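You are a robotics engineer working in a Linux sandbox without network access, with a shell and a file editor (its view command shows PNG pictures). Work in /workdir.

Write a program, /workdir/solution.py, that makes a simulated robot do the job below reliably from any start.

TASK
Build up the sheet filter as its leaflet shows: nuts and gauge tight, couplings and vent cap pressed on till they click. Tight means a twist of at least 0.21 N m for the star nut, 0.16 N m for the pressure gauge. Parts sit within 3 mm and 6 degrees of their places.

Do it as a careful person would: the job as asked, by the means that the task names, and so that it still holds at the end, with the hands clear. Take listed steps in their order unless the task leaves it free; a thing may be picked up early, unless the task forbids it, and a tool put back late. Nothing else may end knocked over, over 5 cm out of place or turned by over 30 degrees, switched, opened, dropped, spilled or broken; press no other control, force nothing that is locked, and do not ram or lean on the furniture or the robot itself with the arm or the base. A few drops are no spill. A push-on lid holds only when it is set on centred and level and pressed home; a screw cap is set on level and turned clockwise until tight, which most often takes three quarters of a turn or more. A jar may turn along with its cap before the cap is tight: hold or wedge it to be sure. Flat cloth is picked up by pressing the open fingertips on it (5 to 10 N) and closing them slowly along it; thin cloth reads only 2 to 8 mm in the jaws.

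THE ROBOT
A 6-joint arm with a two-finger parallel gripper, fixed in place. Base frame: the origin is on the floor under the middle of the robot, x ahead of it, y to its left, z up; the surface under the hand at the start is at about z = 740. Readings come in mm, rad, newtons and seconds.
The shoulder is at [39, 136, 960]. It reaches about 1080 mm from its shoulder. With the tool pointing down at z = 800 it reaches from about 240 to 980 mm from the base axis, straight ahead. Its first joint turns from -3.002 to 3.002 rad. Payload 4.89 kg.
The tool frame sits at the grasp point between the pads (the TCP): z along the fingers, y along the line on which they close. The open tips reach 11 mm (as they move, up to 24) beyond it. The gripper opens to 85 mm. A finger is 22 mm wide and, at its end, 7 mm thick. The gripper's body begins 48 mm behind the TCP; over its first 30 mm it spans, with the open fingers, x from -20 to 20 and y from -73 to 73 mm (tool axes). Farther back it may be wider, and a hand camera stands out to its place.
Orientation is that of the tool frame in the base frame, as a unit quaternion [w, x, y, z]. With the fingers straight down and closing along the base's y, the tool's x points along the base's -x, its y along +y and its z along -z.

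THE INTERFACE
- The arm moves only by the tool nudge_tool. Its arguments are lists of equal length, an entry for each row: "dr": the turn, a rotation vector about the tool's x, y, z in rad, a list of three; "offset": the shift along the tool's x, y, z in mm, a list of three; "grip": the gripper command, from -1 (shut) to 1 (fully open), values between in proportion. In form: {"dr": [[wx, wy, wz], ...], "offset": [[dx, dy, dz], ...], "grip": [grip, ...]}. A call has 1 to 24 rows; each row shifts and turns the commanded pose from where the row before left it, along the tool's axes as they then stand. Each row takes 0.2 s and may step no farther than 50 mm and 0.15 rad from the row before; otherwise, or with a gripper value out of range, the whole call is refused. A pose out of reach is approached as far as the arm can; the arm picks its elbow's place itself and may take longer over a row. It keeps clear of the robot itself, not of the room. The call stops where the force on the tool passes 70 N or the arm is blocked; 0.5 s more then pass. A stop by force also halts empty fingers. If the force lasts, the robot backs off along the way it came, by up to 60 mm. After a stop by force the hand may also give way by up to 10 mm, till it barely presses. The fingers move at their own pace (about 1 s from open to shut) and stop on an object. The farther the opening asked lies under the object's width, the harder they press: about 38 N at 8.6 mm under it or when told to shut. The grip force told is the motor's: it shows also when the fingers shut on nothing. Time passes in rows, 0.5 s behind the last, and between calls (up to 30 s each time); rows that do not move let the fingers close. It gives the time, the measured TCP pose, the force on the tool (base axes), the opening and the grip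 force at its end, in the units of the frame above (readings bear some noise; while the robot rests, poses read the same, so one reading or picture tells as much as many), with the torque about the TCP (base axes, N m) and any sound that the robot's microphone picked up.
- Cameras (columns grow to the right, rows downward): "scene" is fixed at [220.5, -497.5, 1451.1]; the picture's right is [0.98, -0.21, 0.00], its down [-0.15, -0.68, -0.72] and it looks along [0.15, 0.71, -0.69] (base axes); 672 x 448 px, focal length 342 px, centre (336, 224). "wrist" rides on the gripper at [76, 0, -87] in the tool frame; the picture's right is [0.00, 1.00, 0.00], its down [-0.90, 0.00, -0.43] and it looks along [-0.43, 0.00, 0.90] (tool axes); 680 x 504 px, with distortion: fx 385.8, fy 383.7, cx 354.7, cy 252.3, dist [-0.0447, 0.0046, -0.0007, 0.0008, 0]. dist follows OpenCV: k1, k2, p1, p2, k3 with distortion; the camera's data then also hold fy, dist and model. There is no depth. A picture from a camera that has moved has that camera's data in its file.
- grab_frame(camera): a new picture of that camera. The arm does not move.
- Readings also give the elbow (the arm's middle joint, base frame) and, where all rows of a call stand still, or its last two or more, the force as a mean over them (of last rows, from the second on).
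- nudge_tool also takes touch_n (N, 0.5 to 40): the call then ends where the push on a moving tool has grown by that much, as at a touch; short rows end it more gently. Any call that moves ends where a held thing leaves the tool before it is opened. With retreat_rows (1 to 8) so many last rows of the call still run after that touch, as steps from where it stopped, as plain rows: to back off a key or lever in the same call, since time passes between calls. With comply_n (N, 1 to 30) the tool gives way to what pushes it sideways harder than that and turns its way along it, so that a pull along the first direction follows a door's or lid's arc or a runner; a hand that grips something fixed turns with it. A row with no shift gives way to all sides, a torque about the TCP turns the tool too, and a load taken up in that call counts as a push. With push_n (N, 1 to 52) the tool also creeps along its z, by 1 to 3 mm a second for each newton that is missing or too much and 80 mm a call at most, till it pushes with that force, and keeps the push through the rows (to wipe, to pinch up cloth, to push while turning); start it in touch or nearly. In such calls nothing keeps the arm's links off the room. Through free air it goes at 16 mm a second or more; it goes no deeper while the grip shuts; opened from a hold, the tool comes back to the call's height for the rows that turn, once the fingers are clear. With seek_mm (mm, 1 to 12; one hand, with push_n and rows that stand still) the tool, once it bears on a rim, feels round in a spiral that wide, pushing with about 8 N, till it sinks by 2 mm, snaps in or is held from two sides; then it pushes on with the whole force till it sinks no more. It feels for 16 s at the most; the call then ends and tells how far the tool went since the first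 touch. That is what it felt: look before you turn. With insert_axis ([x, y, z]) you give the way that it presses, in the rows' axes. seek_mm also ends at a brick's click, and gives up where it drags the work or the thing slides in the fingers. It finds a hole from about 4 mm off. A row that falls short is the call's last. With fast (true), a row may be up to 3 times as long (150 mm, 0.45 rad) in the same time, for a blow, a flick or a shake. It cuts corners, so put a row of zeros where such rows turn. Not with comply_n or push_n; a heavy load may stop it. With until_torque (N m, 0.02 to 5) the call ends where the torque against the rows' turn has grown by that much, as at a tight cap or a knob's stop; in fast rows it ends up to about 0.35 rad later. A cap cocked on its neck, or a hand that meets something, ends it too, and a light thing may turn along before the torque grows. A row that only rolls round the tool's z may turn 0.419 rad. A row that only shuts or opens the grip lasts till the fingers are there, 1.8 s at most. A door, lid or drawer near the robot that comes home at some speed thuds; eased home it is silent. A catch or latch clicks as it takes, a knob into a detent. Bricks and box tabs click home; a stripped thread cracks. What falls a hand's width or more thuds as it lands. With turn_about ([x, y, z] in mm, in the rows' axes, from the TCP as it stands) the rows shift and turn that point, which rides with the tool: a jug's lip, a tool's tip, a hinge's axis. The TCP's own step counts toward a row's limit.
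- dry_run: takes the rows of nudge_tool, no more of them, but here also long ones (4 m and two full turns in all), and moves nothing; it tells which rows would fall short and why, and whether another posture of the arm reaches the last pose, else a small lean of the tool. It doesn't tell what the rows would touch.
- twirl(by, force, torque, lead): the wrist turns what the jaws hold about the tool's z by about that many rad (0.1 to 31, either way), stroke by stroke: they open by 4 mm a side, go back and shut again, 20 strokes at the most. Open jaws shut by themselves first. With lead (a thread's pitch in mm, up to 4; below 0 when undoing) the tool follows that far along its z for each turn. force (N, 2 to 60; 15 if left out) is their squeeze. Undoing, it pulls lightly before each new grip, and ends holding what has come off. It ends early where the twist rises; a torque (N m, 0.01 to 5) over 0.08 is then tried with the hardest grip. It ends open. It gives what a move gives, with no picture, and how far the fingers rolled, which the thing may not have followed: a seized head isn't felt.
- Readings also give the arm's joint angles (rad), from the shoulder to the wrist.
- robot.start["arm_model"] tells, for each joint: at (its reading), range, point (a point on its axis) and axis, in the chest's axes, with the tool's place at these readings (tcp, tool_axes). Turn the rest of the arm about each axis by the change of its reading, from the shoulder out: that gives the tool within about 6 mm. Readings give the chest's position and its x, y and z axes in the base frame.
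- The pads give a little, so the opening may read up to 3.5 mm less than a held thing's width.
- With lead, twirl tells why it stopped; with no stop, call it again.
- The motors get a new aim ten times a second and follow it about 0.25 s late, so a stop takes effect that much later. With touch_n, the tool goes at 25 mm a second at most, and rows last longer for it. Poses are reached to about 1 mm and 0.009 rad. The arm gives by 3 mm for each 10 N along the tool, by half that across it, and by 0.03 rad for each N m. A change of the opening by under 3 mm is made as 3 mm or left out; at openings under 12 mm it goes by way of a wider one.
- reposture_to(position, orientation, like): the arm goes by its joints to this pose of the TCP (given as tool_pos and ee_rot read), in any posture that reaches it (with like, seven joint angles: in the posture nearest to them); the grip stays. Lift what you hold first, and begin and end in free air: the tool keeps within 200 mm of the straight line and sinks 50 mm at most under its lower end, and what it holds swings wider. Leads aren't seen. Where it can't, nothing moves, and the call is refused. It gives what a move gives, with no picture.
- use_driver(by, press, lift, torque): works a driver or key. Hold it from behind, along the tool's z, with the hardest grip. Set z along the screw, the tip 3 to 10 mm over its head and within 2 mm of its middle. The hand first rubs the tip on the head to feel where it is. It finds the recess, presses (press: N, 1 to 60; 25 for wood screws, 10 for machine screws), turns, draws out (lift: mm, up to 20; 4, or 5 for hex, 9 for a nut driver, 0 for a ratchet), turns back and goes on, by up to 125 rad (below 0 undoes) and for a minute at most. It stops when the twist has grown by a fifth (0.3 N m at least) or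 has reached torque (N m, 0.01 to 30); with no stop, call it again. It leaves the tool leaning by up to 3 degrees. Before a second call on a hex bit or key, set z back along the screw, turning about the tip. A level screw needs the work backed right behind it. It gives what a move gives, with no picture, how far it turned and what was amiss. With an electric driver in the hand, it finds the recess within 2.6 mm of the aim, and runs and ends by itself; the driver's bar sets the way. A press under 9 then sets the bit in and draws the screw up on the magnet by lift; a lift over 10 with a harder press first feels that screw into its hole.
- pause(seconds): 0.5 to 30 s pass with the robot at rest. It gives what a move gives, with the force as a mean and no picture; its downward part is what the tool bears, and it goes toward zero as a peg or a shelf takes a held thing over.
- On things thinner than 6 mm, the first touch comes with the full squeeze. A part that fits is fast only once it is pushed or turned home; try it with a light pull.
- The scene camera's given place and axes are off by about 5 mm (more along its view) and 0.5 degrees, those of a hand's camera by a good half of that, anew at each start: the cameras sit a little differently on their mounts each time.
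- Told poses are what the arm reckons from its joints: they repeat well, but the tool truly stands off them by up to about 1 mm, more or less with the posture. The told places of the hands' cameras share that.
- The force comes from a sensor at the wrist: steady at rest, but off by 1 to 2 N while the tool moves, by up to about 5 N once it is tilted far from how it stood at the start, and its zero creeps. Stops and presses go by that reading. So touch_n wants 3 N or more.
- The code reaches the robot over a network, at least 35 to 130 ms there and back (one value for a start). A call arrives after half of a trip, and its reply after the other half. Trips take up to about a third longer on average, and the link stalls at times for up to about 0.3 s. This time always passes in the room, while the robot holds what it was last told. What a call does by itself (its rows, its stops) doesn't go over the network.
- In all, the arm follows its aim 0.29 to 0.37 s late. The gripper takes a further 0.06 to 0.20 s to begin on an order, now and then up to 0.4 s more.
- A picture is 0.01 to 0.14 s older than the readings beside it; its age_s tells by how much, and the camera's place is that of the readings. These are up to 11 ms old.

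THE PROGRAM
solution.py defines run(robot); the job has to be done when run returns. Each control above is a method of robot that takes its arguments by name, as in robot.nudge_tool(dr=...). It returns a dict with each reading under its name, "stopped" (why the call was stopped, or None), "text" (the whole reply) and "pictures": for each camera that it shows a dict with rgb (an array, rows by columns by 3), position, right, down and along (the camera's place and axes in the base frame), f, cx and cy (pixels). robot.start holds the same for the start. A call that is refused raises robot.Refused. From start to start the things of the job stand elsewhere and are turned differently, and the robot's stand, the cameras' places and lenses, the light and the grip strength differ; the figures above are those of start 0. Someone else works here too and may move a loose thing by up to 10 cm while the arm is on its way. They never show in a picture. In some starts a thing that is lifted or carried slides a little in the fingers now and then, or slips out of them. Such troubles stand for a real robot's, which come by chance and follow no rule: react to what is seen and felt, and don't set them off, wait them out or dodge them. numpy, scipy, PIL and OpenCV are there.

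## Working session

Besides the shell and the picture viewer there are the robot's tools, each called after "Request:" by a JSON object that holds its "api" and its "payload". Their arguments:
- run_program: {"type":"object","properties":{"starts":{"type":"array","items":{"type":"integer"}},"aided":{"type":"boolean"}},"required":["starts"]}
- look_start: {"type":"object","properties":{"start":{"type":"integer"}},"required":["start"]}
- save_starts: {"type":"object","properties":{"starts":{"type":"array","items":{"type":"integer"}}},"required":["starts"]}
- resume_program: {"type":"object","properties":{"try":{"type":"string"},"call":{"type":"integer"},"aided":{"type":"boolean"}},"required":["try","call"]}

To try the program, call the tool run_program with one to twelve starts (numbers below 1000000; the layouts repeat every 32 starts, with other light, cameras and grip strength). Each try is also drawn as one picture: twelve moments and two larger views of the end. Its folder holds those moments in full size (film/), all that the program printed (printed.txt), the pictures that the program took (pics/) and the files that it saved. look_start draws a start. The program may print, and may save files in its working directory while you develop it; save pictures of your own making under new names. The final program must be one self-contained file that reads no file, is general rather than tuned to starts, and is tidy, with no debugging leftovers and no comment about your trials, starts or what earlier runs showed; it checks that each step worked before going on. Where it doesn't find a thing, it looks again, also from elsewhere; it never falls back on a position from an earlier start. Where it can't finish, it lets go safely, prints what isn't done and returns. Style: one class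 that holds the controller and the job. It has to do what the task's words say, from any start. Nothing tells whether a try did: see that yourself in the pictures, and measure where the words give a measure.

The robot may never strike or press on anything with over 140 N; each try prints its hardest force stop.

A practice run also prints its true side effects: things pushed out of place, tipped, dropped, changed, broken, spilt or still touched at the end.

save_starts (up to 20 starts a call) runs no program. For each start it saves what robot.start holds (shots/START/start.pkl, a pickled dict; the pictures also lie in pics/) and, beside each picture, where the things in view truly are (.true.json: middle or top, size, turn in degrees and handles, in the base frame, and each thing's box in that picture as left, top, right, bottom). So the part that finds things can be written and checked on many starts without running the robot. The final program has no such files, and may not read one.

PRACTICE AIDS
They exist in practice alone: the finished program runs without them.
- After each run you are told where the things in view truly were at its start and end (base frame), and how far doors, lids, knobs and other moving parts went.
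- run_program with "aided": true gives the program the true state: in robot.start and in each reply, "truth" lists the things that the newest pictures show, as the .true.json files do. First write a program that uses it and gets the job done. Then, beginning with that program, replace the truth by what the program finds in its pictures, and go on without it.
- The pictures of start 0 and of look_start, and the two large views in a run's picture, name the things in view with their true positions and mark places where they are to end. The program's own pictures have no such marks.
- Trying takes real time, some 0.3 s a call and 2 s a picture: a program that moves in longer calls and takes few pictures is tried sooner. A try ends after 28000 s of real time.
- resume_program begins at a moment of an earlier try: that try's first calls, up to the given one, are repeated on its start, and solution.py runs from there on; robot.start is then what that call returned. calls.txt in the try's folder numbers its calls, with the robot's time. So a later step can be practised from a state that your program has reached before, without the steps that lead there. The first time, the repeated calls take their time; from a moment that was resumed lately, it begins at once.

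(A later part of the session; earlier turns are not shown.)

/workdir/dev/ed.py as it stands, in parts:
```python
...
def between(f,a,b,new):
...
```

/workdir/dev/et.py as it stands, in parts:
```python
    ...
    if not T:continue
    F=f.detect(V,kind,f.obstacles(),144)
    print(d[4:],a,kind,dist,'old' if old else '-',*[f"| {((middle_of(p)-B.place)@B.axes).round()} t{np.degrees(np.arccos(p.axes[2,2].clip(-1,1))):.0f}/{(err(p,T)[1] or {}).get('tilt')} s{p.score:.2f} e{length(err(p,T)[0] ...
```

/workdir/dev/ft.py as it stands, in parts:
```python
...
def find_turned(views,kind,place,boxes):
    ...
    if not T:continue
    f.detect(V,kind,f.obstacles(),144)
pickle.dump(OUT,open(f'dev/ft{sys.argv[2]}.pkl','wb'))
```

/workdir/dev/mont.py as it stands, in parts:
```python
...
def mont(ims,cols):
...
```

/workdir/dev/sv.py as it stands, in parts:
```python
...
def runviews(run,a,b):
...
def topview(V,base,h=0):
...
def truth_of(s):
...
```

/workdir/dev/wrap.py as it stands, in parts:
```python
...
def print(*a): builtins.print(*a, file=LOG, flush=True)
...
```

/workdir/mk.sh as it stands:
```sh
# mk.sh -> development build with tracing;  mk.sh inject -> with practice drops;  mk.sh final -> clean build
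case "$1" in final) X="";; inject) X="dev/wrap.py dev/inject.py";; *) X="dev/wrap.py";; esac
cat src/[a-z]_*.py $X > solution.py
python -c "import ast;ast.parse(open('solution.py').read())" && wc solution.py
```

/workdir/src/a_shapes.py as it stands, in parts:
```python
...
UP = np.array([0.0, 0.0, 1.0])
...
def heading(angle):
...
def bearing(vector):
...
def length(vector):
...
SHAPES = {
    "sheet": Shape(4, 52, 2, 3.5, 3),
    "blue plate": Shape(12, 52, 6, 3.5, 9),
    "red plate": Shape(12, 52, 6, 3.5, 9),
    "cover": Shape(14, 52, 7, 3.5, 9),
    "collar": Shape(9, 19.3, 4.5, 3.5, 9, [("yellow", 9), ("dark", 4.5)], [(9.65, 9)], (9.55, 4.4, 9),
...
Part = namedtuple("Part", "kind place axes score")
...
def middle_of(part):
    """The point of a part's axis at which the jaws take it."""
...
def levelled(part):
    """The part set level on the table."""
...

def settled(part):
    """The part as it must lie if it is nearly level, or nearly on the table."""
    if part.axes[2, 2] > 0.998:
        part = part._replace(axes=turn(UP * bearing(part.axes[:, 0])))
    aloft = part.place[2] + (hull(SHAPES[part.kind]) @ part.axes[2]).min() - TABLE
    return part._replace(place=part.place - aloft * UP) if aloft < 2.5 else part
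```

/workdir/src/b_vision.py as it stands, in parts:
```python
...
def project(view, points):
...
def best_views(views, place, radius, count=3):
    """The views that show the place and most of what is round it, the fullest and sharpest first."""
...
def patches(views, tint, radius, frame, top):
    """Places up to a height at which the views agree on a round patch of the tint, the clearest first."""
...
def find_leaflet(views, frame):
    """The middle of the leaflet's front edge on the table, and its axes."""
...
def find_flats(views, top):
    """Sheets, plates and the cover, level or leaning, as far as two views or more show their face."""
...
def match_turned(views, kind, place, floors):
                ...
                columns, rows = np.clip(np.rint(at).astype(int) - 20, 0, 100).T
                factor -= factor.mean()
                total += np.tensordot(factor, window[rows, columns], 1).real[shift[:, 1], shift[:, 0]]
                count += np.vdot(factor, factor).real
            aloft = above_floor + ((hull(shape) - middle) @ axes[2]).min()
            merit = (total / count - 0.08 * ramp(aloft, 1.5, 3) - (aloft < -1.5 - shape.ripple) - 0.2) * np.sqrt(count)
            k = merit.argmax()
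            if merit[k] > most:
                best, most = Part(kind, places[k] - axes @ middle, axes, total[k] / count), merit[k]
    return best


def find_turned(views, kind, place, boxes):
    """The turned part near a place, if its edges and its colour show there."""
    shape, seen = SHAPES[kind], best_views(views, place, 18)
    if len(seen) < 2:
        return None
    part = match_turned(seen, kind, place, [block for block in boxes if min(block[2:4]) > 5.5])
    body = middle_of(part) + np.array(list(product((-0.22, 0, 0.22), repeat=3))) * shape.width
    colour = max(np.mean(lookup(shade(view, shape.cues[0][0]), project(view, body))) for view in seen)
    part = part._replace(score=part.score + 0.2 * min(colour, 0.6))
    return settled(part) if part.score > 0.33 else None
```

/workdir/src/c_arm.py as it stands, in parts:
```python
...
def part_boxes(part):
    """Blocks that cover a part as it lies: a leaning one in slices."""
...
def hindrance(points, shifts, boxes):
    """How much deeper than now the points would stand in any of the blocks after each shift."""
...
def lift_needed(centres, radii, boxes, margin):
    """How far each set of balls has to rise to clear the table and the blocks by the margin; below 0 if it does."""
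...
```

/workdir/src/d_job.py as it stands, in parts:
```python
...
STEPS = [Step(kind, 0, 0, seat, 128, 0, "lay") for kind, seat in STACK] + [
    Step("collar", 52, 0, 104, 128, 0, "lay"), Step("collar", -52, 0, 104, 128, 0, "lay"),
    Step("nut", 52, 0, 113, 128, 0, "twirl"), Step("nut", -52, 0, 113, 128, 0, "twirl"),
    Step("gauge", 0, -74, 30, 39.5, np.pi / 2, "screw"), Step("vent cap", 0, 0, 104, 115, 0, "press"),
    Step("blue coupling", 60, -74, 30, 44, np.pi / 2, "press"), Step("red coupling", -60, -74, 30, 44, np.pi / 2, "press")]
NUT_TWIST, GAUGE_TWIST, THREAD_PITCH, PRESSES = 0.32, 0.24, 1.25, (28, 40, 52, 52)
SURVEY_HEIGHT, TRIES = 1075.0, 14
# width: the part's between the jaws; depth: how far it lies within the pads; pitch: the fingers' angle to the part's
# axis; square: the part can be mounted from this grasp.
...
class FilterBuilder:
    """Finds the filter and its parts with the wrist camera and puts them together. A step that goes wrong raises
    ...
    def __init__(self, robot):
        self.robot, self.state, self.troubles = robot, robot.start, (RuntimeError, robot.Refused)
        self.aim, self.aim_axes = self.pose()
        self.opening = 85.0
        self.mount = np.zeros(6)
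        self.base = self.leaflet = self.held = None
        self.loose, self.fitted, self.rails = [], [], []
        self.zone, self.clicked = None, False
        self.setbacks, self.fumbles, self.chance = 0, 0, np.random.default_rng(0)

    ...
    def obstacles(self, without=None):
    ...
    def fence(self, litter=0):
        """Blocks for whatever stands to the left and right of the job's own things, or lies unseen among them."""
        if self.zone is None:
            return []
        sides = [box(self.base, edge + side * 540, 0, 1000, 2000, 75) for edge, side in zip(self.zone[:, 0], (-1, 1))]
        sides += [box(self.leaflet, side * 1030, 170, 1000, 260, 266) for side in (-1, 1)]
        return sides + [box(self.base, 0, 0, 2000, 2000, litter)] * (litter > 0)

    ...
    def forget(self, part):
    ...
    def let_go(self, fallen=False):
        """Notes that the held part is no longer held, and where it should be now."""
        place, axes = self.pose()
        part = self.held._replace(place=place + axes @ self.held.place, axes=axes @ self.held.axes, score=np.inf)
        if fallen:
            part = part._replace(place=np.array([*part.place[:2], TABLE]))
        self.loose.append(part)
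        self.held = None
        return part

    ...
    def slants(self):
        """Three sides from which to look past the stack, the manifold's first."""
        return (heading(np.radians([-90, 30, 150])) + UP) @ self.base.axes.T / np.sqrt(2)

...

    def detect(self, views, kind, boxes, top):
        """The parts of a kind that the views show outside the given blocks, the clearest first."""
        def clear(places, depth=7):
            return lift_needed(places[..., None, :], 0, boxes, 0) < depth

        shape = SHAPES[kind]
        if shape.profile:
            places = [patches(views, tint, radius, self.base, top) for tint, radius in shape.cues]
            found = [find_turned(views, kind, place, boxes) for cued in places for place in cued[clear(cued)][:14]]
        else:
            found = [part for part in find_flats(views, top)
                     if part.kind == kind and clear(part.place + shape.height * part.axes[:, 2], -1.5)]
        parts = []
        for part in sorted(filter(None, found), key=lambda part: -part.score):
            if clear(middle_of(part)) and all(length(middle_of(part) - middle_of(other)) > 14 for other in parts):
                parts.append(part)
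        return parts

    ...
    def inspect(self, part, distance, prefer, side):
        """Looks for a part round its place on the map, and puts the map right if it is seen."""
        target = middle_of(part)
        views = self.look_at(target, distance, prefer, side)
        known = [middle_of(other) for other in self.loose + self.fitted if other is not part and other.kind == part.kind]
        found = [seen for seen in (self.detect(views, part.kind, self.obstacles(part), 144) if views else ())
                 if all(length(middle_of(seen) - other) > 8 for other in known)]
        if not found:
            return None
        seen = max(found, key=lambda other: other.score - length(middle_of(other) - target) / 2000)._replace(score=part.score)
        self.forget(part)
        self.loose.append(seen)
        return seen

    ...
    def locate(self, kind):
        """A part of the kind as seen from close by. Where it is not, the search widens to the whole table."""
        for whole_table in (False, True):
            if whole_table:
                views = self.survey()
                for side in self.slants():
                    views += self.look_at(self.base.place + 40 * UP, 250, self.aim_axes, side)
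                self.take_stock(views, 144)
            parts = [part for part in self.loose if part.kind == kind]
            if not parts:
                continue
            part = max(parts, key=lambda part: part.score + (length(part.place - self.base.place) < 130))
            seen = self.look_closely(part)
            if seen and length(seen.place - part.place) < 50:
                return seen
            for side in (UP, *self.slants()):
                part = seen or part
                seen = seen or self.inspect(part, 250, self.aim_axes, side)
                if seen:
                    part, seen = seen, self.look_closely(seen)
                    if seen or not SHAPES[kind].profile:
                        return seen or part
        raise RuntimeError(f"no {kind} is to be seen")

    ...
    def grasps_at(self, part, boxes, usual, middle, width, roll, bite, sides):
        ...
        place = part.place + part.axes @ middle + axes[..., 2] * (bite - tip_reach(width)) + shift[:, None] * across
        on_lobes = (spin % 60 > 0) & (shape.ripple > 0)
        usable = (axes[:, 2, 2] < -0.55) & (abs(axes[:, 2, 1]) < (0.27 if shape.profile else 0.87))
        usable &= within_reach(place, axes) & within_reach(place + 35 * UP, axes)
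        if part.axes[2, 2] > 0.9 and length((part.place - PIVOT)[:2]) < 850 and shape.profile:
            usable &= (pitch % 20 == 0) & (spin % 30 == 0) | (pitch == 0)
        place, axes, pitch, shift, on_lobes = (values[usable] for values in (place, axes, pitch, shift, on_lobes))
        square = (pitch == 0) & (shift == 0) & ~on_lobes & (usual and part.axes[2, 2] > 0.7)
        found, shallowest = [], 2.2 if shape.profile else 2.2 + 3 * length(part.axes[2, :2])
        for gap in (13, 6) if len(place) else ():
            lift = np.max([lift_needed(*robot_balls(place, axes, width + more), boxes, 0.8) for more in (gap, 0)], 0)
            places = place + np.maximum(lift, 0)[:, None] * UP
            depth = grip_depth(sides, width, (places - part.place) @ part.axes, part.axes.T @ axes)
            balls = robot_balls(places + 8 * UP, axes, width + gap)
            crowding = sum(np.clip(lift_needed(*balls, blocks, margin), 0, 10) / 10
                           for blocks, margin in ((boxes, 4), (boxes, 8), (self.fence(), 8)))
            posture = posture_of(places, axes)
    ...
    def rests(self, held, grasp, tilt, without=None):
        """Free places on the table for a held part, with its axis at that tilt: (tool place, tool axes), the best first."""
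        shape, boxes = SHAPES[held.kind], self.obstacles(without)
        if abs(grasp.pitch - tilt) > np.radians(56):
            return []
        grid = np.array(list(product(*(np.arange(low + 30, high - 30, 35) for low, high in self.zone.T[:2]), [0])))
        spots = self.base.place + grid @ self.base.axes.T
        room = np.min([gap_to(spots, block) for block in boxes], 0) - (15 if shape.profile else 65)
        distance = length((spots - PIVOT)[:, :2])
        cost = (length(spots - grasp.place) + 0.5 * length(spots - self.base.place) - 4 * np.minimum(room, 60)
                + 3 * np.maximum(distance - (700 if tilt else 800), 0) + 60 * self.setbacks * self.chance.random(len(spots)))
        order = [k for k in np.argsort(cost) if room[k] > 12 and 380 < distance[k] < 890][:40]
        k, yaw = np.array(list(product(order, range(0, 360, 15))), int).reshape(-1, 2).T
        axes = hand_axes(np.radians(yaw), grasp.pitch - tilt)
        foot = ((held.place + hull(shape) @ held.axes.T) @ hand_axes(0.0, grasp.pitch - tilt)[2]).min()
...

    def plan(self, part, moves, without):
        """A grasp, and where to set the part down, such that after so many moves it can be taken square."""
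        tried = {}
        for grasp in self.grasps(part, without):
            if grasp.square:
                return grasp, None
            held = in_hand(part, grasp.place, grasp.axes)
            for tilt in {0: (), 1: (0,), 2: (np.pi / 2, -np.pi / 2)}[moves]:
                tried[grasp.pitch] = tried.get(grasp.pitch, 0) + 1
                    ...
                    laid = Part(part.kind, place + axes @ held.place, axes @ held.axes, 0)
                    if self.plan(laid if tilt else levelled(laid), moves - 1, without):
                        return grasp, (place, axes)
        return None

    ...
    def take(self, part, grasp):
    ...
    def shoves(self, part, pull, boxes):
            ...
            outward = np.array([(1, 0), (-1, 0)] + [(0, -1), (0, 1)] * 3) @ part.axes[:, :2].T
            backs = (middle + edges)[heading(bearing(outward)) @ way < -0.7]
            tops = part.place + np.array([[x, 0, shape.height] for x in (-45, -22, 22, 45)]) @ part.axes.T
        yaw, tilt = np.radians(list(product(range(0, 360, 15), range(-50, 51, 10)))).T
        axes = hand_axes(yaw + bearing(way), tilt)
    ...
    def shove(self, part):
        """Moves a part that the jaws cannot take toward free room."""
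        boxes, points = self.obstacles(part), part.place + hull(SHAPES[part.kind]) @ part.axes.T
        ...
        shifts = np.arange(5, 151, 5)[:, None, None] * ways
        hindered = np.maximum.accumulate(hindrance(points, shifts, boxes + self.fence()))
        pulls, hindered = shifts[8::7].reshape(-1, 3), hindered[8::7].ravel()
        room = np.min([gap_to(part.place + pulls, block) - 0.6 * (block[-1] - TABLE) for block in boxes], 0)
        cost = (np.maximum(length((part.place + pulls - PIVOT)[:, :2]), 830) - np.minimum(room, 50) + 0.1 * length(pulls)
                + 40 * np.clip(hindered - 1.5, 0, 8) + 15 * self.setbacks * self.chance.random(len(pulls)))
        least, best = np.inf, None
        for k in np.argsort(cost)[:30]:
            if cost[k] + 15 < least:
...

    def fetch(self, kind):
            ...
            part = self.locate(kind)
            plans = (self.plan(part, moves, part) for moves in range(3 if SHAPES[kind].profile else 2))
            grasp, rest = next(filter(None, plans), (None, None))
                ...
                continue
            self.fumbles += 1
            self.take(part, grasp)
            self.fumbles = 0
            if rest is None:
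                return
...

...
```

```bash
cd /workdir && export OMP_NUM_THREADS=1 OPENBLAS_NUM_THREADS=1 && (python -m dev.ft 030 0 & python -m dev.ft 030 1; wait) && cat > dev/t3.py <<'EOF'
from dev.t2 import *
for d in D:
    f=d['f'];f['n']=sum((abs(e[1]-e[1].mean())**2).sum() for e in d['E']);f['m']=d['part'][3];f['c']=min(f['cmax'],.6)
    f['per']=[((e[1]-e[1].mean())*e[2]).real.sum()/(abs(e[1]-e[1].mean())**2).sum() for e in d['E']]
    f['other']=max(np.mean(d['col'][t]) for t in('red','blue'))
def art(d):return d['loc'][0]<-230 or d['loc'][0]>340
S=dict(base=lambda f:f['m']+.2*f['c'],
 n1=lambda f:f['m']+.2*f['c']-1/f['n']**.5,n2=lambda f:f['m']+.2*f['c']-2/f['n']**.5,n3=lambda f:f['m']+.2*f['c']-3/f['n']**.5,
 an=lambda f:f['m']+.2*f['c']-.3*f['aniso'],an2=lambda f:f['m']+.2*f['c']-.3*f['aniso']-1.5/f['n']**.5,
 dir=lambda f:f['dir1']+.2*f['c'],dirn=lambda f:f['dir1']+.2*f['c']-1.5/f['n']**.5,half=lambda f:f['half']+.2*f['c'],
 mix=lambda f:(f['half']+f['dir1'])/2+.2*f['c'],cm=lambda f:f['m']+.2*f['c']+.1*f['cmin']-1.5/f['n']**.5)
for k in('collar','nut','gauge'):
    T=[d for d in D if d['kind']==k and d['e']<6];F=[d for d in D if d['kind']==k and d['e']>25 and not art(d)]
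    def uniq(L,s):
        o={}
        for d in L:key=(d['tag'],tuple((d['loc']/30).round()));o[key]=max(o.get(key,-9),s(d['f']))
        return np.array(list(o.values()))
    print(k,len(T),len(F),'n true',np.percentile([d['f']['n'] for d in T],[0,10,50,90]))
    for n,s in S.items():
        t=np.sort(uniq(T,s));f=np.sort(uniq(F,s))[::-1] if F else np.zeros(30)
        print('  %-5s'%n,'true',t[:9],'false',f[:21:2],'inversions',(f[:,None]>t).sum())
EOF
python -m dev.t3
```

```text
collar 101 656 n true [ 63.47  67.79 129.97 130.  ]
  base  true [0.36 0.45 0.48 0.5  0.51 0.53 0.53 0.54 0.55] false [0.55 0.5  0.48 0.46 0.45 0.44 0.44 0.43 0.43 0.43 0.42] inversions 104
  n1    true [0.28 0.32 0.39 0.39 0.41 0.41 0.42 0.44 0.44] false [0.43 0.38 0.35 0.34 0.34 0.32 0.32 0.31 0.31 0.31 0.31] inversions 62
  n2    true [0.2  0.2  0.28 0.28 0.29 0.31 0.32 0.32 0.33] false [0.3  0.26 0.24 0.23 0.22 0.21 0.21 0.2  0.2  0.19 0.19] inversions 37
  n3    true [0.08 0.11 0.15 0.16 0.17 0.2  0.21 0.21 0.21] false [0.18 0.16 0.14 0.13 0.12 0.11 0.09 0.09 0.08 0.08 0.07] inversions 34
  an    true [0.31 0.42 0.45 0.46 0.46 0.47 0.5  0.5  0.51] false [0.46 0.44 0.42 0.42 0.4  0.4  0.39 0.38 0.38 0.38 0.37] inversions 82
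  an2   true [0.19 0.23 0.27 0.28 0.31 0.32 0.33 0.33 0.33] false [0.28 0.26 0.25 0.25 0.24 0.23 0.22 0.21 0.21 0.2  0.2 ] inversions 36
  dir   true [0.18 0.25 0.33 0.4  0.43 0.44 0.44 0.44 0.45] false [0.46 0.4  0.39 0.37 0.37 0.37 0.35 0.35 0.34 0.34 0.32] inversions 257
  dirn  true [-0.01  0.13  0.21  0.22  0.25  0.26  0.27  0.27  0.28] false [0.28 0.22 0.21 0.21 0.2  0.2  0.19 0.17 0.16 0.16 0.15] inversions 246
  half  true [0.21 0.29 0.36 0.37 0.39 0.4  0.41 0.41 0.44] false [0.51 0.45 0.41 0.39 0.37 0.36 0.36 0.36 0.35 0.35 0.35] inversions 225
  mix   true [0.19 0.27 0.36 0.39 0.41 0.42 0.43 0.44 0.44] false [0.46 0.4  0.39 0.38 0.36 0.35 0.33 0.33 0.33 0.32 0.31] inversions 188
  cm    true [0.24 0.27 0.38 0.39 0.39 0.4  0.43 0.44 0.44] false [0.38 0.37 0.34 0.33 0.32 0.3  0.29 0.28 0.28 0.27 0.27] inversions 53
nut 96 216 n true [127.06 190.95 196.78 239.21]
  base  true [0.34 0.45 0.45 0.46 0.47 0.48 0.49 0.49 0.5 ] false [0.48 0.44 0.43 0.41 0.4  0.4  0.4  0.4  0.4  0.4  0.39] inversions 119
  n1    true [0.27 0.38 0.38 0.39 0.4  0.4  0.41 0.42 0.42] false [0.39 0.35 0.35 0.33 0.33 0.32 0.31 0.31 0.31 0.31 0.3 ] inversions 79
  n2    true [0.2  0.3  0.31 0.31 0.32 0.33 0.33 0.35 0.36] false [0.31 0.26 0.26 0.26 0.24 0.23 0.23 0.23 0.22 0.22 0.22] inversions 51
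  n3    true [0.12 0.21 0.23 0.24 0.24 0.26 0.26 0.27 0.27] false [0.22 0.18 0.18 0.17 0.16 0.15 0.15 0.14 0.14 0.14 0.14] inversions 33
  an    true [0.32 0.42 0.43 0.44 0.45 0.45 0.46 0.46 0.47] false [0.43 0.39 0.38 0.37 0.37 0.36 0.36 0.36 0.35 0.34 0.34] inversions 55
  an2   true [0.21 0.3  0.32 0.32 0.34 0.34 0.35 0.35 0.36] false [0.3  0.26 0.25 0.25 0.24 0.23 0.23 0.23 0.22 0.22 0.22] inversions 28
  dir   true [0.27 0.36 0.39 0.39 0.43 0.44 0.45 0.45 0.46] false [0.38 0.37 0.35 0.34 0.33 0.32 0.31 0.31 0.3  0.3  0.29] inversions 36
  dirn  true [0.17 0.25 0.28 0.3  0.32 0.32 0.33 0.34 0.35] false [0.27 0.25 0.22 0.2  0.2  0.19 0.19 0.19 0.18 0.17 0.17] inversions 23
  half  true [0.15 0.36 0.37 0.37 0.37 0.38 0.41 0.42 0.42] false [0.42 0.33 0.32 0.32 0.3  0.29 0.29 0.29 0.28 0.28 0.28] inversions 134
  mix   true [0.21 0.36 0.38 0.4  0.4  0.42 0.44 0.44 0.45] false [0.37 0.33 0.3  0.29 0.29 0.29 0.28 0.28 0.28 0.27 0.27] inversions 76
  cm    true [0.25 0.37 0.4  0.43 0.44 0.45 0.47 0.47 0.48] false [0.43 0.38 0.37 0.36 0.36 0.35 0.35 0.35 0.34 0.34 0.34] inversions 153
gauge 19 3 n true [172.55 180.39 181.96 273.01]
  base  true [0.37 0.43 0.47 0.49 0.49 0.51 0.52 0.52 0.52] false [0.32 0.32] inversions 0
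  n1    true [0.3  0.37 0.4  0.41 0.41 0.43 0.44 0.44 0.45] false [0.25 0.25] inversions 0
  n2    true [0.22 0.31 0.33 0.34 0.34 0.36 0.37 0.37 0.38] false [0.18 0.17] inversions 0
  n3    true [0.15 0.24 0.25 0.26 0.27 0.29 0.29 0.3  0.31] false [0.12 0.09] inversions 0
  an    true [0.34 0.41 0.42 0.43 0.45 0.45 0.47 0.5  0.5 ] false [0.31 0.28] inversions 0
  an2   true [0.24 0.31 0.32 0.32 0.34 0.34 0.36 0.39 0.39] false [0.2  0.17] inversions 0
  dir   true [0.3  0.34 0.37 0.37 0.38 0.41 0.42 0.43 0.46] false [0.27 0.13] inversions 0
  dirn  true [0.19 0.23 0.26 0.26 0.27 0.3  0.31 0.34 0.35] false [0.15 0.03] inversions 0
  half  true [0.25 0.36 0.36 0.39 0.39 0.39 0.42 0.43 0.43] false [0.2  0.14] inversions 0
  mix   true [0.28 0.35 0.38 0.39 0.39 0.41 0.41 0.42 0.43] false [0.21 0.16] inversions 0
  cm    true [0.28 0.36 0.42 0.43 0.47 0.48 0.48 0.49 0.49] false [0.3  0.26] inversions 2
```

```bash
cd /workdir && export OMP_NUM_THREADS=1 OPENBLAS_NUM_THREADS=1 && cat > dev/t.py <<'EOF'
from dev.ed import *
# score of turned parts
sub(V,"Part(kind, places[k] - axes @ middle, axes, total[k] / count), merit[k]","Part(kind, places[k] - axes @ middle, axes, total[k] / count - 2 / np.sqrt(count)), merit[k]")
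sub(V,'''    """The turned part near a place, if its edges and its colour show there."""''','''    """The turned part near a place, scored by its edges and its colour, if two views show the place."""''')
sub(V,"""    part = part._replace(score=part.score + 0.2 * min(colour, 0.6))
    return settled(part) if part.score > 0.33 else None""","""    return settled(part._replace(score=part.score + 0.2 * min(colour, 0.6)))""")
sub(A,'''def settled(part):''','''def upturned(part, height):
    """The part turned upside down, with its foot where a face at that height was."""
    return part._replace(place=part.place + height * part.axes[:, 2], axes=part.axes * [1, -1, -1])


def is_on_edge(part):
    return not SHAPES[part.kind].profile and abs(part.axes[2, 1]) > 0.8


def settled(part):''')
between(J,"    def detect(self","        if self.zone is None:\n            points",'''    def doubt(self, part):
        """The score that a part needs to be believed: more where the jaws found nothing, or beside the job's things."""
        middle = middle_of(part)
        beside = lift_needed(middle[None], 0, self.fence(), 0) > 0
        return 0.26 + 0.05 * beside + 0.03 * sum(length(middle - place) < 12 for place in self.misses)

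    def detect(self, views, wanted, top, without=None):
        """Parts up to a height that the views show and the map does not, no more of a kind than wanted lists."""
        def clear(places, depth=7):
            return lift_needed(places[..., None, :], 0, boxes, 0) < depth

        boxes, parts = self.obstacles(without), []
        flats = [] if all(SHAPES[kind].profile for kind in wanted) else find_flats(views, top)
        for kind in dict.fromkeys(wanted):
            cued = [patches(views, tint, radius, self.base, top) for tint, radius in SHAPES[kind].cues]
            found = [find_turned(views, kind, place, boxes) for places in cued for place in places[clear(places)][:14]]
            for flat in flats:
                underside = upturned(flat, SHAPES[flat.kind].height)
                if clear(underside.place, -1.5) and flat.kind == kind:
                    found.append(flat)
                elif clear(underside.place, -1.5) and flat.kind == "sheet" and STEPS[len(self.fitted)].kind == kind == "cover":
                    found.append(underside._replace(kind=kind, score=flat.score - 0.3))
            same = []
            for part in sorted(filter(None, found), key=lambda part: -part.score):
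                apart = all(length(middle_of(part) - middle_of(other)) > 14 for other in same)
                if apart and part.score > self.doubt(part) and clear(middle_of(part)) and len(same) < wanted.count(kind):
                    same.append(part)
            parts += same
            boxes += [block for part in same for block in part_boxes(part)]
        return parts

    def take_stock(self, views, top):
        """Maps the leaflet and every part that is still to be fitted."""
        self.leaflet, self.loose = find_leaflet(views, self.base), []
        self.loose = self.detect(views, [step.kind for step in STEPS[len(self.fitted):]], top)
''')
sub(J,"""        found = [seen for seen in (self.detect(views, part.kind, self.obstacles(part), 144) if views else ())""",
"""        found = [seen for seen in (self.detect(views, [part.kind] * 4, 144, part) if views else ())""")
sub(J,"""        self.forget(part)
        self.loose.append(seen)
""","""        if seen.kind == "vent cap" and abs(seen.axes[2, 2]) < 0.3 and seen.axes[:, 2] @ part.axes[:, 2] < -0.8:
            seen = upturned(seen, SHAPES[seen.kind].height)  # on its side, its two ends look alike
        self.forget(part)
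        self.loose.append(seen)
""")
sub(J,"""        self.setbacks, self.fumbles, self.chance = 0, 0, np.random.default_rng(0)""","""        self.setbacks, self.fumbles, self.misses = 0, 0, []
        self.chance = np.random.default_rng(0)""")
sub(J,"""            self.fumbles += 1
            self.take(part, grasp)
            self.fumbles = 0
""","""            self.fumbles, self.misses = self.fumbles + 1, self.misses + [middle_of(part)]
            self.take(part, grasp)
            self.fumbles, self.misses = 0, []
""")
sub(J,"""        raise RuntimeError(f"no {kind} is to be seen")""","""        self.misses = []
        raise RuntimeError(f"no {kind} is to be seen")""")
sub(J,'''        """Three sides from which to look past the stack, the manifold's first."""
        return (heading(np.radians([-90, 30, 150])) + UP) @ self.base.axes.T / np.sqrt(2)''',
'''        """Four sides from which to look past the stack, the manifold's first and a little otherwise each time."""
        sides = np.radians([-90, 90, 0, 180]) + self.chance.uniform(-0.5, 0.5, 4)
        return (heading(sides) + UP) @ self.base.axes.T / np.sqrt(2)''')
sub(J,"""        found, shallowest = [], 2.2 if shape.profile else 2.2 + 3 * length(part.axes[2, :2])""",
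"""        found, shallowest = [], 2.2 if shape.profile else max(2.2 + 3 * length(part.axes[2, :2]), 0.35 * shape.height)""")
# turning the cover over
sub(J,"""(15 if shape.profile else 65)""","""(15 if shape.profile else 95 if tilt else 65)""")
sub(J,"""        tried = {}
""","""        tried, turned = {}, bool(SHAPES[part.kind].profile)
        tilts = [(), (0,), (np.pi / 2, -np.pi / 2) if turned else (TOPPLE, -TOPPLE) * bool(part.axes[2, 2] < 0)][moves]
""")
sub(J,"""            for tilt in {0: (), 1: (0,), 2: (np.pi / 2, -np.pi / 2)}[moves]:""","""            for tilt in tilts:""")
sub(J,"laid if tilt else levelled(laid)","laid if tilt and turned else levelled(laid)")
sub(J,"SURVEY_HEIGHT, TRIES = 1075.0, 14","SURVEY_HEIGHT, TRIES = 1075.0, 14\nTOPPLE = 1.3  # the tilt from which a flat part, let go on its end, falls on its foot")
sub(J,"for moves in range(3 if SHAPES[kind].profile else 2))","for moves in range(3))")
sub(J,"""        self.loose.append(part)
        self.held = None
""","""        self.loose.append(part if SHAPES[part.kind].profile or part.axes[2, 2] > 0.5 else levelled(part))
        self.held = None
""")
# tipping a plate that stands on its edge
sub(J,"""            backs = (middle + edges)[heading(bearing(outward)) @ way < -0.7]
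            tops = part.place + np.array([[x, 0, shape.height] for x in (-45, -22, 22, 45)]) @ part.axes.T
""","""            backs = (middle + edges)[(heading(bearing(outward)) @ way < -0.7) & (abs(outward[:, 2]) < 0.8)]
            top = part.axes[:, 1] * 26 * np.sign(part.axes[2, 1]) if is_on_edge(part) else (
                part.axes[:, 2] * shape.height / 2 * np.sign(part.axes[2, 2]))
            tops = [middle + top + x * part.axes[:, 0] for x in (-45, -22, 22, 45)]
""")
sub(J,'''        """Moves a part that the jaws cannot take toward free room."""''','''        """Moves a part that the jaws cannot take toward free room, or tips it over if it stands on its edge."""''')
sub(J,"""        hindered = np.maximum.accumulate(hindrance(points, shifts, boxes + self.fence()))
""","""        moving = points[points[:, 2] > part.place[2]] if is_on_edge(part) else points
        hindered = np.maximum.accumulate(hindrance(moving, shifts, boxes + self.fence()))
""")
sub(J,"""                + 40 * np.clip(hindered - 1.5, 0, 8) + 15 * self.setbacks * self.chance.random(len(pulls)))
""","""                + 40 * np.clip(hindered - 1.5, 0, 8) + 15 * self.setbacks * self.chance.random(len(pulls))
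                + is_on_edge(part) * (0.5 * length(pulls) + 130 * abs(pulls @ part.axes[:, 0]) / length(pulls)))
""")
sub(J,"np.argsort(cost)[:30]:","np.argsort(cost)[:45]:")
EOF
python -m dev.t && sh mk.sh && sed -i 's/F=f.detect(V,kind,f.obstacles(),144)/F=f.detect(V,[kind]*4,144)/' dev/et.py && sed -i 's/f.detect(V,kind,f.obstacles(),144)/f.detect(V,[kind]*4,144)/' dev/ft.py && (python -m dev.es 0 > dev/es0.txt & python -m dev.es 1 > dev/es1.txt; wait; sort dev/es0.txt dev/es1.txt | cut -c1-230)
```

```text
 1436 10226 80352 solution.py
025_start1 16 5s | cov h1.00 e0.9 | red h0.99 e1.1 | she h0.99 e1.2 | she h0.96 e1.3 | she h0.95 e1.0 | she h0.93 e1.9 | blu h0.92 e0.3 | blu h0.85 e0.8
025_start21 16 5s | cov h1.00 e1.5 | blu h0.99 e1.0 | red h0.98 e1.6 | she h0.97 e1.5 | she h0.97 e1.5 | she h0.96 e1.5 | she h0.94 e1.3 | blu h0.83 e0.9
025_start7 18 6s | cov h1.00 e1.5 | blu h1.00 e1.9 | red h1.00 e2.2 | she h0.99 e2.2 | she h0.99 e1.4 | she h0.97 e1.2 | blu h0.96 e1.8 | she h0.94 e1.8 | she h0.60 e709.5
028_start0 22 7s | red h1.00 e1.7 | she h1.00 e1.7 | blu h0.99 e0.9 | cov h0.99 e0.7 | she h0.99 e2.4 | she h0.96 e1.3 | she h0.96 e1.3 | blu h0.88 e0.9
028_start12 20 7s | she h0.95 e2.6 | she h0.94 e2.3 | blu h0.93 e0.4 | cov h0.91 e1.8 | she h0.91 e2.0 | blu h0.90 e1.4 | red h0.89 e2.7 | she h0.85 e1.5
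028_start2 19 6s | cov h1.00 e0.9 | blu h1.00 e0.3 | she h1.00 e1.3 | red h1.00 e0.7 | she h1.00 e1.1 | blu h0.99 e0.4 | she h0.99 e1.3 | she h0.98 e1.1
028_start22 18 6s | cov h0.99 e1.6 | she h0.98 e2.2 | blu h0.98 e1.5 | she h0.98 e2.2 | she h0.98 e1.8 | red h0.97 e1.3 | she h0.96 e1.5 | blu h0.90 e0.5
028_start26 17 6s | cov h0.99 e2.2 | blu h0.97 e2.0 | she h0.97 e2.5 | she h0.94 e2.0 | red h0.93 e2.3 | she h0.90 e1.9 | blu h0.89 e2.0 | she h0.89 e1.6
028_start29 15 5s | cov h1.00 e1.0 | blu h1.00 e0.5 | blu h1.00 e0.8 | she h1.00 e1.2 | she h1.00 e1.1 | she h0.99 e0.8 | she h0.96 e0.4 | red h0.96 e0.3 | cov h0.62 e160.6
028_start5 22 7s | blu h1.00 e0.6 | cov h1.00 e1.3 | blu h1.00 e0.8 | red h1.00 e0.8 | she h0.99 e0.9 | she h0.99 e0.9 | she h0.99 e0.7 | she h0.97 e0.6
028_start6 21 6s | she h0.98 e2.1 | cov h0.98 e1.3 | blu h0.97 e0.9 | she h0.95 e3.3 | she h0.91 e1.8 | she h0.91 e1.5 | red h0.87 e1.1 | blu h0.87 e1.2
029_start11 17 6s | red h1.00 e0.8 | she h1.00 e1.1 | she h1.00 e1.5 | cov h1.00 e1.4 | she h1.00 e1.8 | she h0.99 e1.9 | blu h0.98 e0.6 | blu h0.97 e1.8
029_start12 20 6s | cov h0.94 e1.7 | she h0.94 e2.4 | she h0.93 e2.5 | blu h0.93 e0.5 | blu h0.91 e1.4 | red h0.90 e3.0 | she h0.90 e2.2 | she h0.86 e1.5
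029_start14 18 7s | blu h0.98 e0.3 | she h0.98 e0.8 | she h0.95 e1.2 | blu h0.93 e0.6 | cov h0.90 e1.0 | she h0.90 e1.6 | red h0.89 e1.0 | she h0.85 e2.8
029_start20 21 6s | red h0.96 e1.6 | blu h0.96 e1.3 | cov h0.96 e1.2 | blu h0.94 e1.5 | she h0.90 e1.7 | she h0.87 e2.2 | she h0.86 e2.6 | she h0.86 e1.8
029_start3 16 5s | blu h1.00 e0.6 | she h0.99 e2.0 | cov h0.99 e0.7 | she h0.99 e1.8 | blu h0.99 e0.5 | she h0.98 e1.8 | she h0.98 e1.5 | red h0.88 e0.8
029_start30 22 7s | blu h1.00 e0.4 | red h1.00 e0.5 | she h1.00 e1.2 | she h1.00 e1.0 | blu h1.00 e0.7 | cov h1.00 e0.7 | she h1.00 e1.1 | she h0.97 e0.8
029_start7 18 6s | blu h1.00 e1.6 | cov h1.00 e1.4 | red h1.00 e2.1 | blu h0.99 e1.9 | she h0.99 e1.4 | she h0.99 e1.3 | she h0.98 e1.7 | she h0.98 e2.2
029_start8 20 6s | cov h1.00 e1.6 | she h1.00 e1.5 | she h1.00 e1.6 | red h1.00 e1.5 | she h0.98 e1.9 | blu h0.96 e1.0 | she h0.96 e1.7 | blu h0.95 e0.5
```

```bash
cd /workdir && export OMP_NUM_THREADS=1 OPENBLAS_NUM_THREADS=1 && cat > dev/ek.py <<'EOF'
from dev.sv import *
for n,f in enumerate(sorted(glob.glob('runs/02[5-9]*/cal.pkl')+glob.glob('runs/030*/cal.pkl'))):
    if n%2!=int(sys.argv[1]):continue
    d=os.path.dirname(f)[5:];L=open(f'runs/{d}/log.txt').read();m=re.search(r'calibrate\(\) #\S+ pic(\d+)-',L);m0=re.search(r'find_filter\(\) #\S+ pic\d+-(\d+)',L)
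    if not m:continue
    V,B,c=runviews(d,int(m0[1]),int(m[1]));t=time.time();b=FilterBuilder(R);b.base=B;b.take_stock(V,40);T=truth_of(int(d.split('start')[1]))
    print(d,len(b.loose),f'{time.time()-t:.0f}s',*[f"| {p.kind[:3]} {p.score:.2f} e{length(err(p,T)[0]):.0f}"+('' if p.axes[2,2]>.99 else ' T%.0f'%np.degrees(np.arccos(p.axes[2,2].clip(-1,1)))) for p in b.loose if SHAPES[p.kind].profile],flush=True)
EOF
(python -m dev.ek 0 > dev/es0.txt & python -m dev.ek 1 > dev/es1.txt; wait; sort dev/es0.txt dev/es1.txt | cut -c1-230)
```

```text
025_start1 16 26s | col 0.65 e1 | col 0.64 e1 | nut 0.58 e1 | nut 0.57 e0 | gau 0.68 e1 | ven 0.61 e1730 | blu 0.52 e0 T90 | red 0.49 e233 T90
025_start21 16 26s | col 0.60 e109 | col 0.60 e1 | nut 0.53 e1 | nut 0.51 e2 | gau 0.58 e2 | ven 0.63 e0 | blu 0.53 e1 T90 | red 0.48 e427 T90
025_start7 16 29s | col 0.66 e1 | col 0.58 e400 | nut 0.55 e1 | nut 0.35 e1 | gau 0.63 e2 | ven 0.61 e2 | blu 0.53 e1 T90 | red 0.43 e2 T90
028_start0 16 29s | col 0.65 e1 | col 0.57 e1 | nut 0.55 e1 | nut 0.52 e0 | gau 0.63 e1 | ven 0.65 e1730 | blu 0.50 e1 T90 | red 0.52 e1 T90
028_start12 16 30s | col 0.63 e1 | col 0.49 e1 | nut 0.50 e1 | nut 0.50 e2 | gau 0.59 e1 | ven 0.65 e1 | blu 0.48 e2 T90 | red 0.44 e1 T90
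028_start2 16 30s | col 0.63 e1730 | col 0.62 e1730 | nut 0.57 e1730 | nut 0.54 e1730 | gau 0.64 e0 | ven 0.65 e1 | blu 0.54 e0 T90 | red 0.43 e0 T90
028_start22 16 30s | col 0.65 e1 | col 0.65 e2 | nut 0.56 e0 | nut 0.53 e0 | gau 0.63 e1 | ven 0.62 e1 | blu 0.53 e1 T90 | red 0.44 e2 T90
028_start26 16 29s | col 0.63 e1 | col 0.59 e2 | nut 0.52 e2 | nut 0.48 e2 | gau 0.65 e2 | ven 0.63 e2 | blu 0.45 e2 T90 | red 0.50 e2 T90
028_start29 16 28s | col 0.67 e188 | col 0.63 e1 | nut 0.57 e1 | nut 0.54 e0 | gau 0.66 e0 | ven 0.61 e0 | blu 0.46 e1 T90 | red 0.49 e1 T90
028_start5 16 34s | col 0.64 e1 | col 0.29 e381 | nut 0.60 e1 | nut 0.60 e1 | gau 0.65 e0 | ven 0.27 e9 | blu 0.45 e1 T90 | red 0.42 e1 T90
028_start6 16 30s | col 0.67 e1 | col 0.62 e1 | nut 0.55 e2 | nut 0.51 e2 | gau 0.67 e1 | ven 0.64 e2 | blu 0.49 e1 T90 | red 0.52 e1 T90
029_start11 16 28s | col 0.65 e1 | col 0.63 e288 | nut 0.54 e2 | nut 0.51 e1 | gau 0.59 e0 | ven 0.62 e1 | blu 0.48 e1 T90 | red 0.48 e1 T90
029_start12 16 29s | col 0.63 e1 | col 0.50 e1 | nut 0.51 e2 | nut 0.48 e1 | gau 0.58 e1 | ven 0.64 e1 | blu 0.50 e2 T90 | red 0.44 e1 T90
029_start14 16 30s | col 0.62 e1 | col 0.56 e1 | nut 0.53 e409 | nut 0.53 e1 | gau 0.59 e0 | ven 0.54 e1730 | blu 0.47 e382 T90 | red 0.44 e2 T90
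029_start20 16 32s | col 0.60 e1 | col 0.58 e1 | nut 0.56 e1 | nut 0.53 e0 | gau 0.69 e1 | ven 0.66 e1 | blu 0.37 e3 T90 | red 0.48 e1 T90
029_start3 16 31s | col 0.59 e1730 | col 0.57 e1730 | nut 0.58 e1 | nut 0.58 e1 | gau 0.66 e1 | ven 0.59 e1 | blu 0.54 e0 T90 | red 0.42 e1 T90
029_start30 16 33s | col 0.65 e1 | col 0.65 e1 | nut 0.59 e1 | nut 0.58 e0 | gau 0.61 e1 | ven 0.58 e1 | blu 0.47 e0 T90 | red 0.45 e1 T90
029_start7 16 31s | col 0.67 e2 | col 0.63 e399 | nut 0.57 e1 | nut 0.42 e1 | gau 0.64 e2 | ven 0.62 e1 | blu 0.53 e1 T90 | red 0.42 e2 T90
029_start8 16 31s | col 0.66 e1 | col 0.63 e1 | nut 0.58 e2 | nut 0.57 e1 | gau 0.67 e1 | ven 0.63 e1730 | blu 0.55 e2 T90 | red 0.52 e1 T90
030_start1 16 27s | col 0.65 e1 | col 0.65 e1 | nut 0.58 e1 | nut 0.57 e0 | gau 0.68 e1 | ven 0.62 e1730 | blu 0.55 e0 T90 | red 0.50 e234 T90
030_start10 16 29s | col 0.65 e1 | col 0.60 e316 | nut 0.57 e1 | nut 0.54 e1 | gau 0.66 e1 | ven 0.62 e1 | blu 0.47 e1 T90 | red 0.53 e2 T90
030_start13 16 30s | col 0.68 e127 | col 0.68 e1 | nut 0.52 e100 | nut 0.50 e1 | gau 0.65 e1 | ven 0.64 e1730 | blu 0.51 e2 T90 | red 0.53 e292 T90
030_start15 16 30s | col 0.66 e1 | col 0.65 e2 | nut 0.56 e0 | nut 0.55 e1 | gau 0.64 e1 | ven 0.62 e1 | blu 0.52 e1 T90 | red 0.51 e1 T90
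030_start17 16 28s | col 0.59 e1730 | col 0.56 e1730 | nut 0.56 e325 | nut 0.52 e0 | gau 0.61 e1 | ven 0.65 e0 | blu 0.50 e404 T90 | red 0.51 e1 T90
030_start18 16 28s | col 0.69 e1 | col 0.64 e1 | nut 0.61 e1 | nut 0.58 e1 | gau 0.56 e1 | ven 0.58 e1 | blu 0.45 e1 T90 | red 0.46 e1 T90
030_start25 16 30s | col 0.65 e1 | col 0.63 e294 | nut 0.62 e1 | nut 0.55 e0 | gau 0.64 e0 | ven 0.64 e0 | blu 0.47 e0 T90 | red 0.51 e1 T90
030_start4 16 31s | col 0.67 e1730 | col 0.59 e1730 | nut 0.60 e1 | nut 0.58 e1 | gau 0.61 e1 | ven 0.59 e1 | blu 0.51 e1 T90 | red 0.45 e1 T90
030_start9 16 31s | col 0.65 e1 | col 0.62 e1 | nut 0.58 e1 | nut 0.55 e2 | gau 0.62 e1 | ven 0.64 e1 | blu 0.53 e1 T90 | red 0.49 e2 T90
```

```bash
cd /workdir && export OMP_NUM_THREADS=1 OPENBLAS_NUM_THREADS=1 && grep -A17 take_stock runs/028_start5/log.txt | head -18 | grep -E "collar|vent|nut|stock"; cat > dev/t3.py <<'EOF'
from dev.sv import *
d='028_start5';L=open(f'runs/{d}/log.txt').read();m=re.search(r'calibrate\(\) #\S+ pic(\d+)-',L);m0=re.search(r'find_filter\(\) #\S+ pic\d+-(\d+)',L)
V,B,c=runviews(d,int(m0[1]),int(m[1]));b=FilterBuilder(R);b.base=B;b.take_stock(V,40);T=truth_of(5)
for p in b.loose:
    if p.kind in('collar','vent cap'):print(p.kind,p.place,p.axes[:,2],p.score,(p.place-B.place)@B.axes)
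print([(t['name'],t['centre']) for t in T if t['name'] in('thrust collar','vent cap')])
ims=[]
for p in b.loose:
    if p.kind in('collar','vent cap'):
        for v in best_views(V,p.place,18):
            q=project(v,middle_of(p)).astype(int);im=cv2.copyMakeBorder(bgr(v),50,50,50,50,0);ims.append(cv2.resize(im[q[1]:q[1]+100,q[0]:q[0]+100],(300,300),interpolation=cv2.INTER_CUBIC))
im=topview(V,B)[0];cv2.imwrite('dev/o.png',np.vstack([cv2.resize(im,(1500,1000)),mont(ims,5)]))
EOF
python -m dev.t3
```

```text
  take_stock() #56-56 pic27-27 t=109 cpu=56.3 ->  <leaflet [743.9 512.9 740. ] z[  0   0 100] yaw-45 s0.83>
    <collar [747.8 100.7 740. ] z[  0   0 100] yaw30 s0.77>
    <collar [616.  503.7 740. ] z[  0   0 100] yaw30 s0.43>
    <nut [687.1 471.1 740. ] z[  0   0 100] yaw50 s0.70>
    <nut [692.   -3.5 740. ] z[  0   0 100] yaw80 s0.69>
    <vent cap [613.6 502.9 740. ] z[  0   0 100] yaw30 s0.74>
collar [747.76 100.75 740.  ] [0. 0. 1.] 0.6417365305157466 [308.   -94.87   0.  ]
collar [613.59 504.52 740.  ] [0. 0. 1.] 0.2914434663106872 [-72.26  96.    -0.  ]
vent cap [615.19 499.72 748.  ] [0. 0. 1.] 0.2650129302259905 [-67.74  93.74   8.  ]
[('thrust collar', [748.0, 101.0, 744.0]), ('thrust collar', [474.0, 150.0, 744.0]), ('vent cap', [614.0, 504.0, 749.0])]
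```

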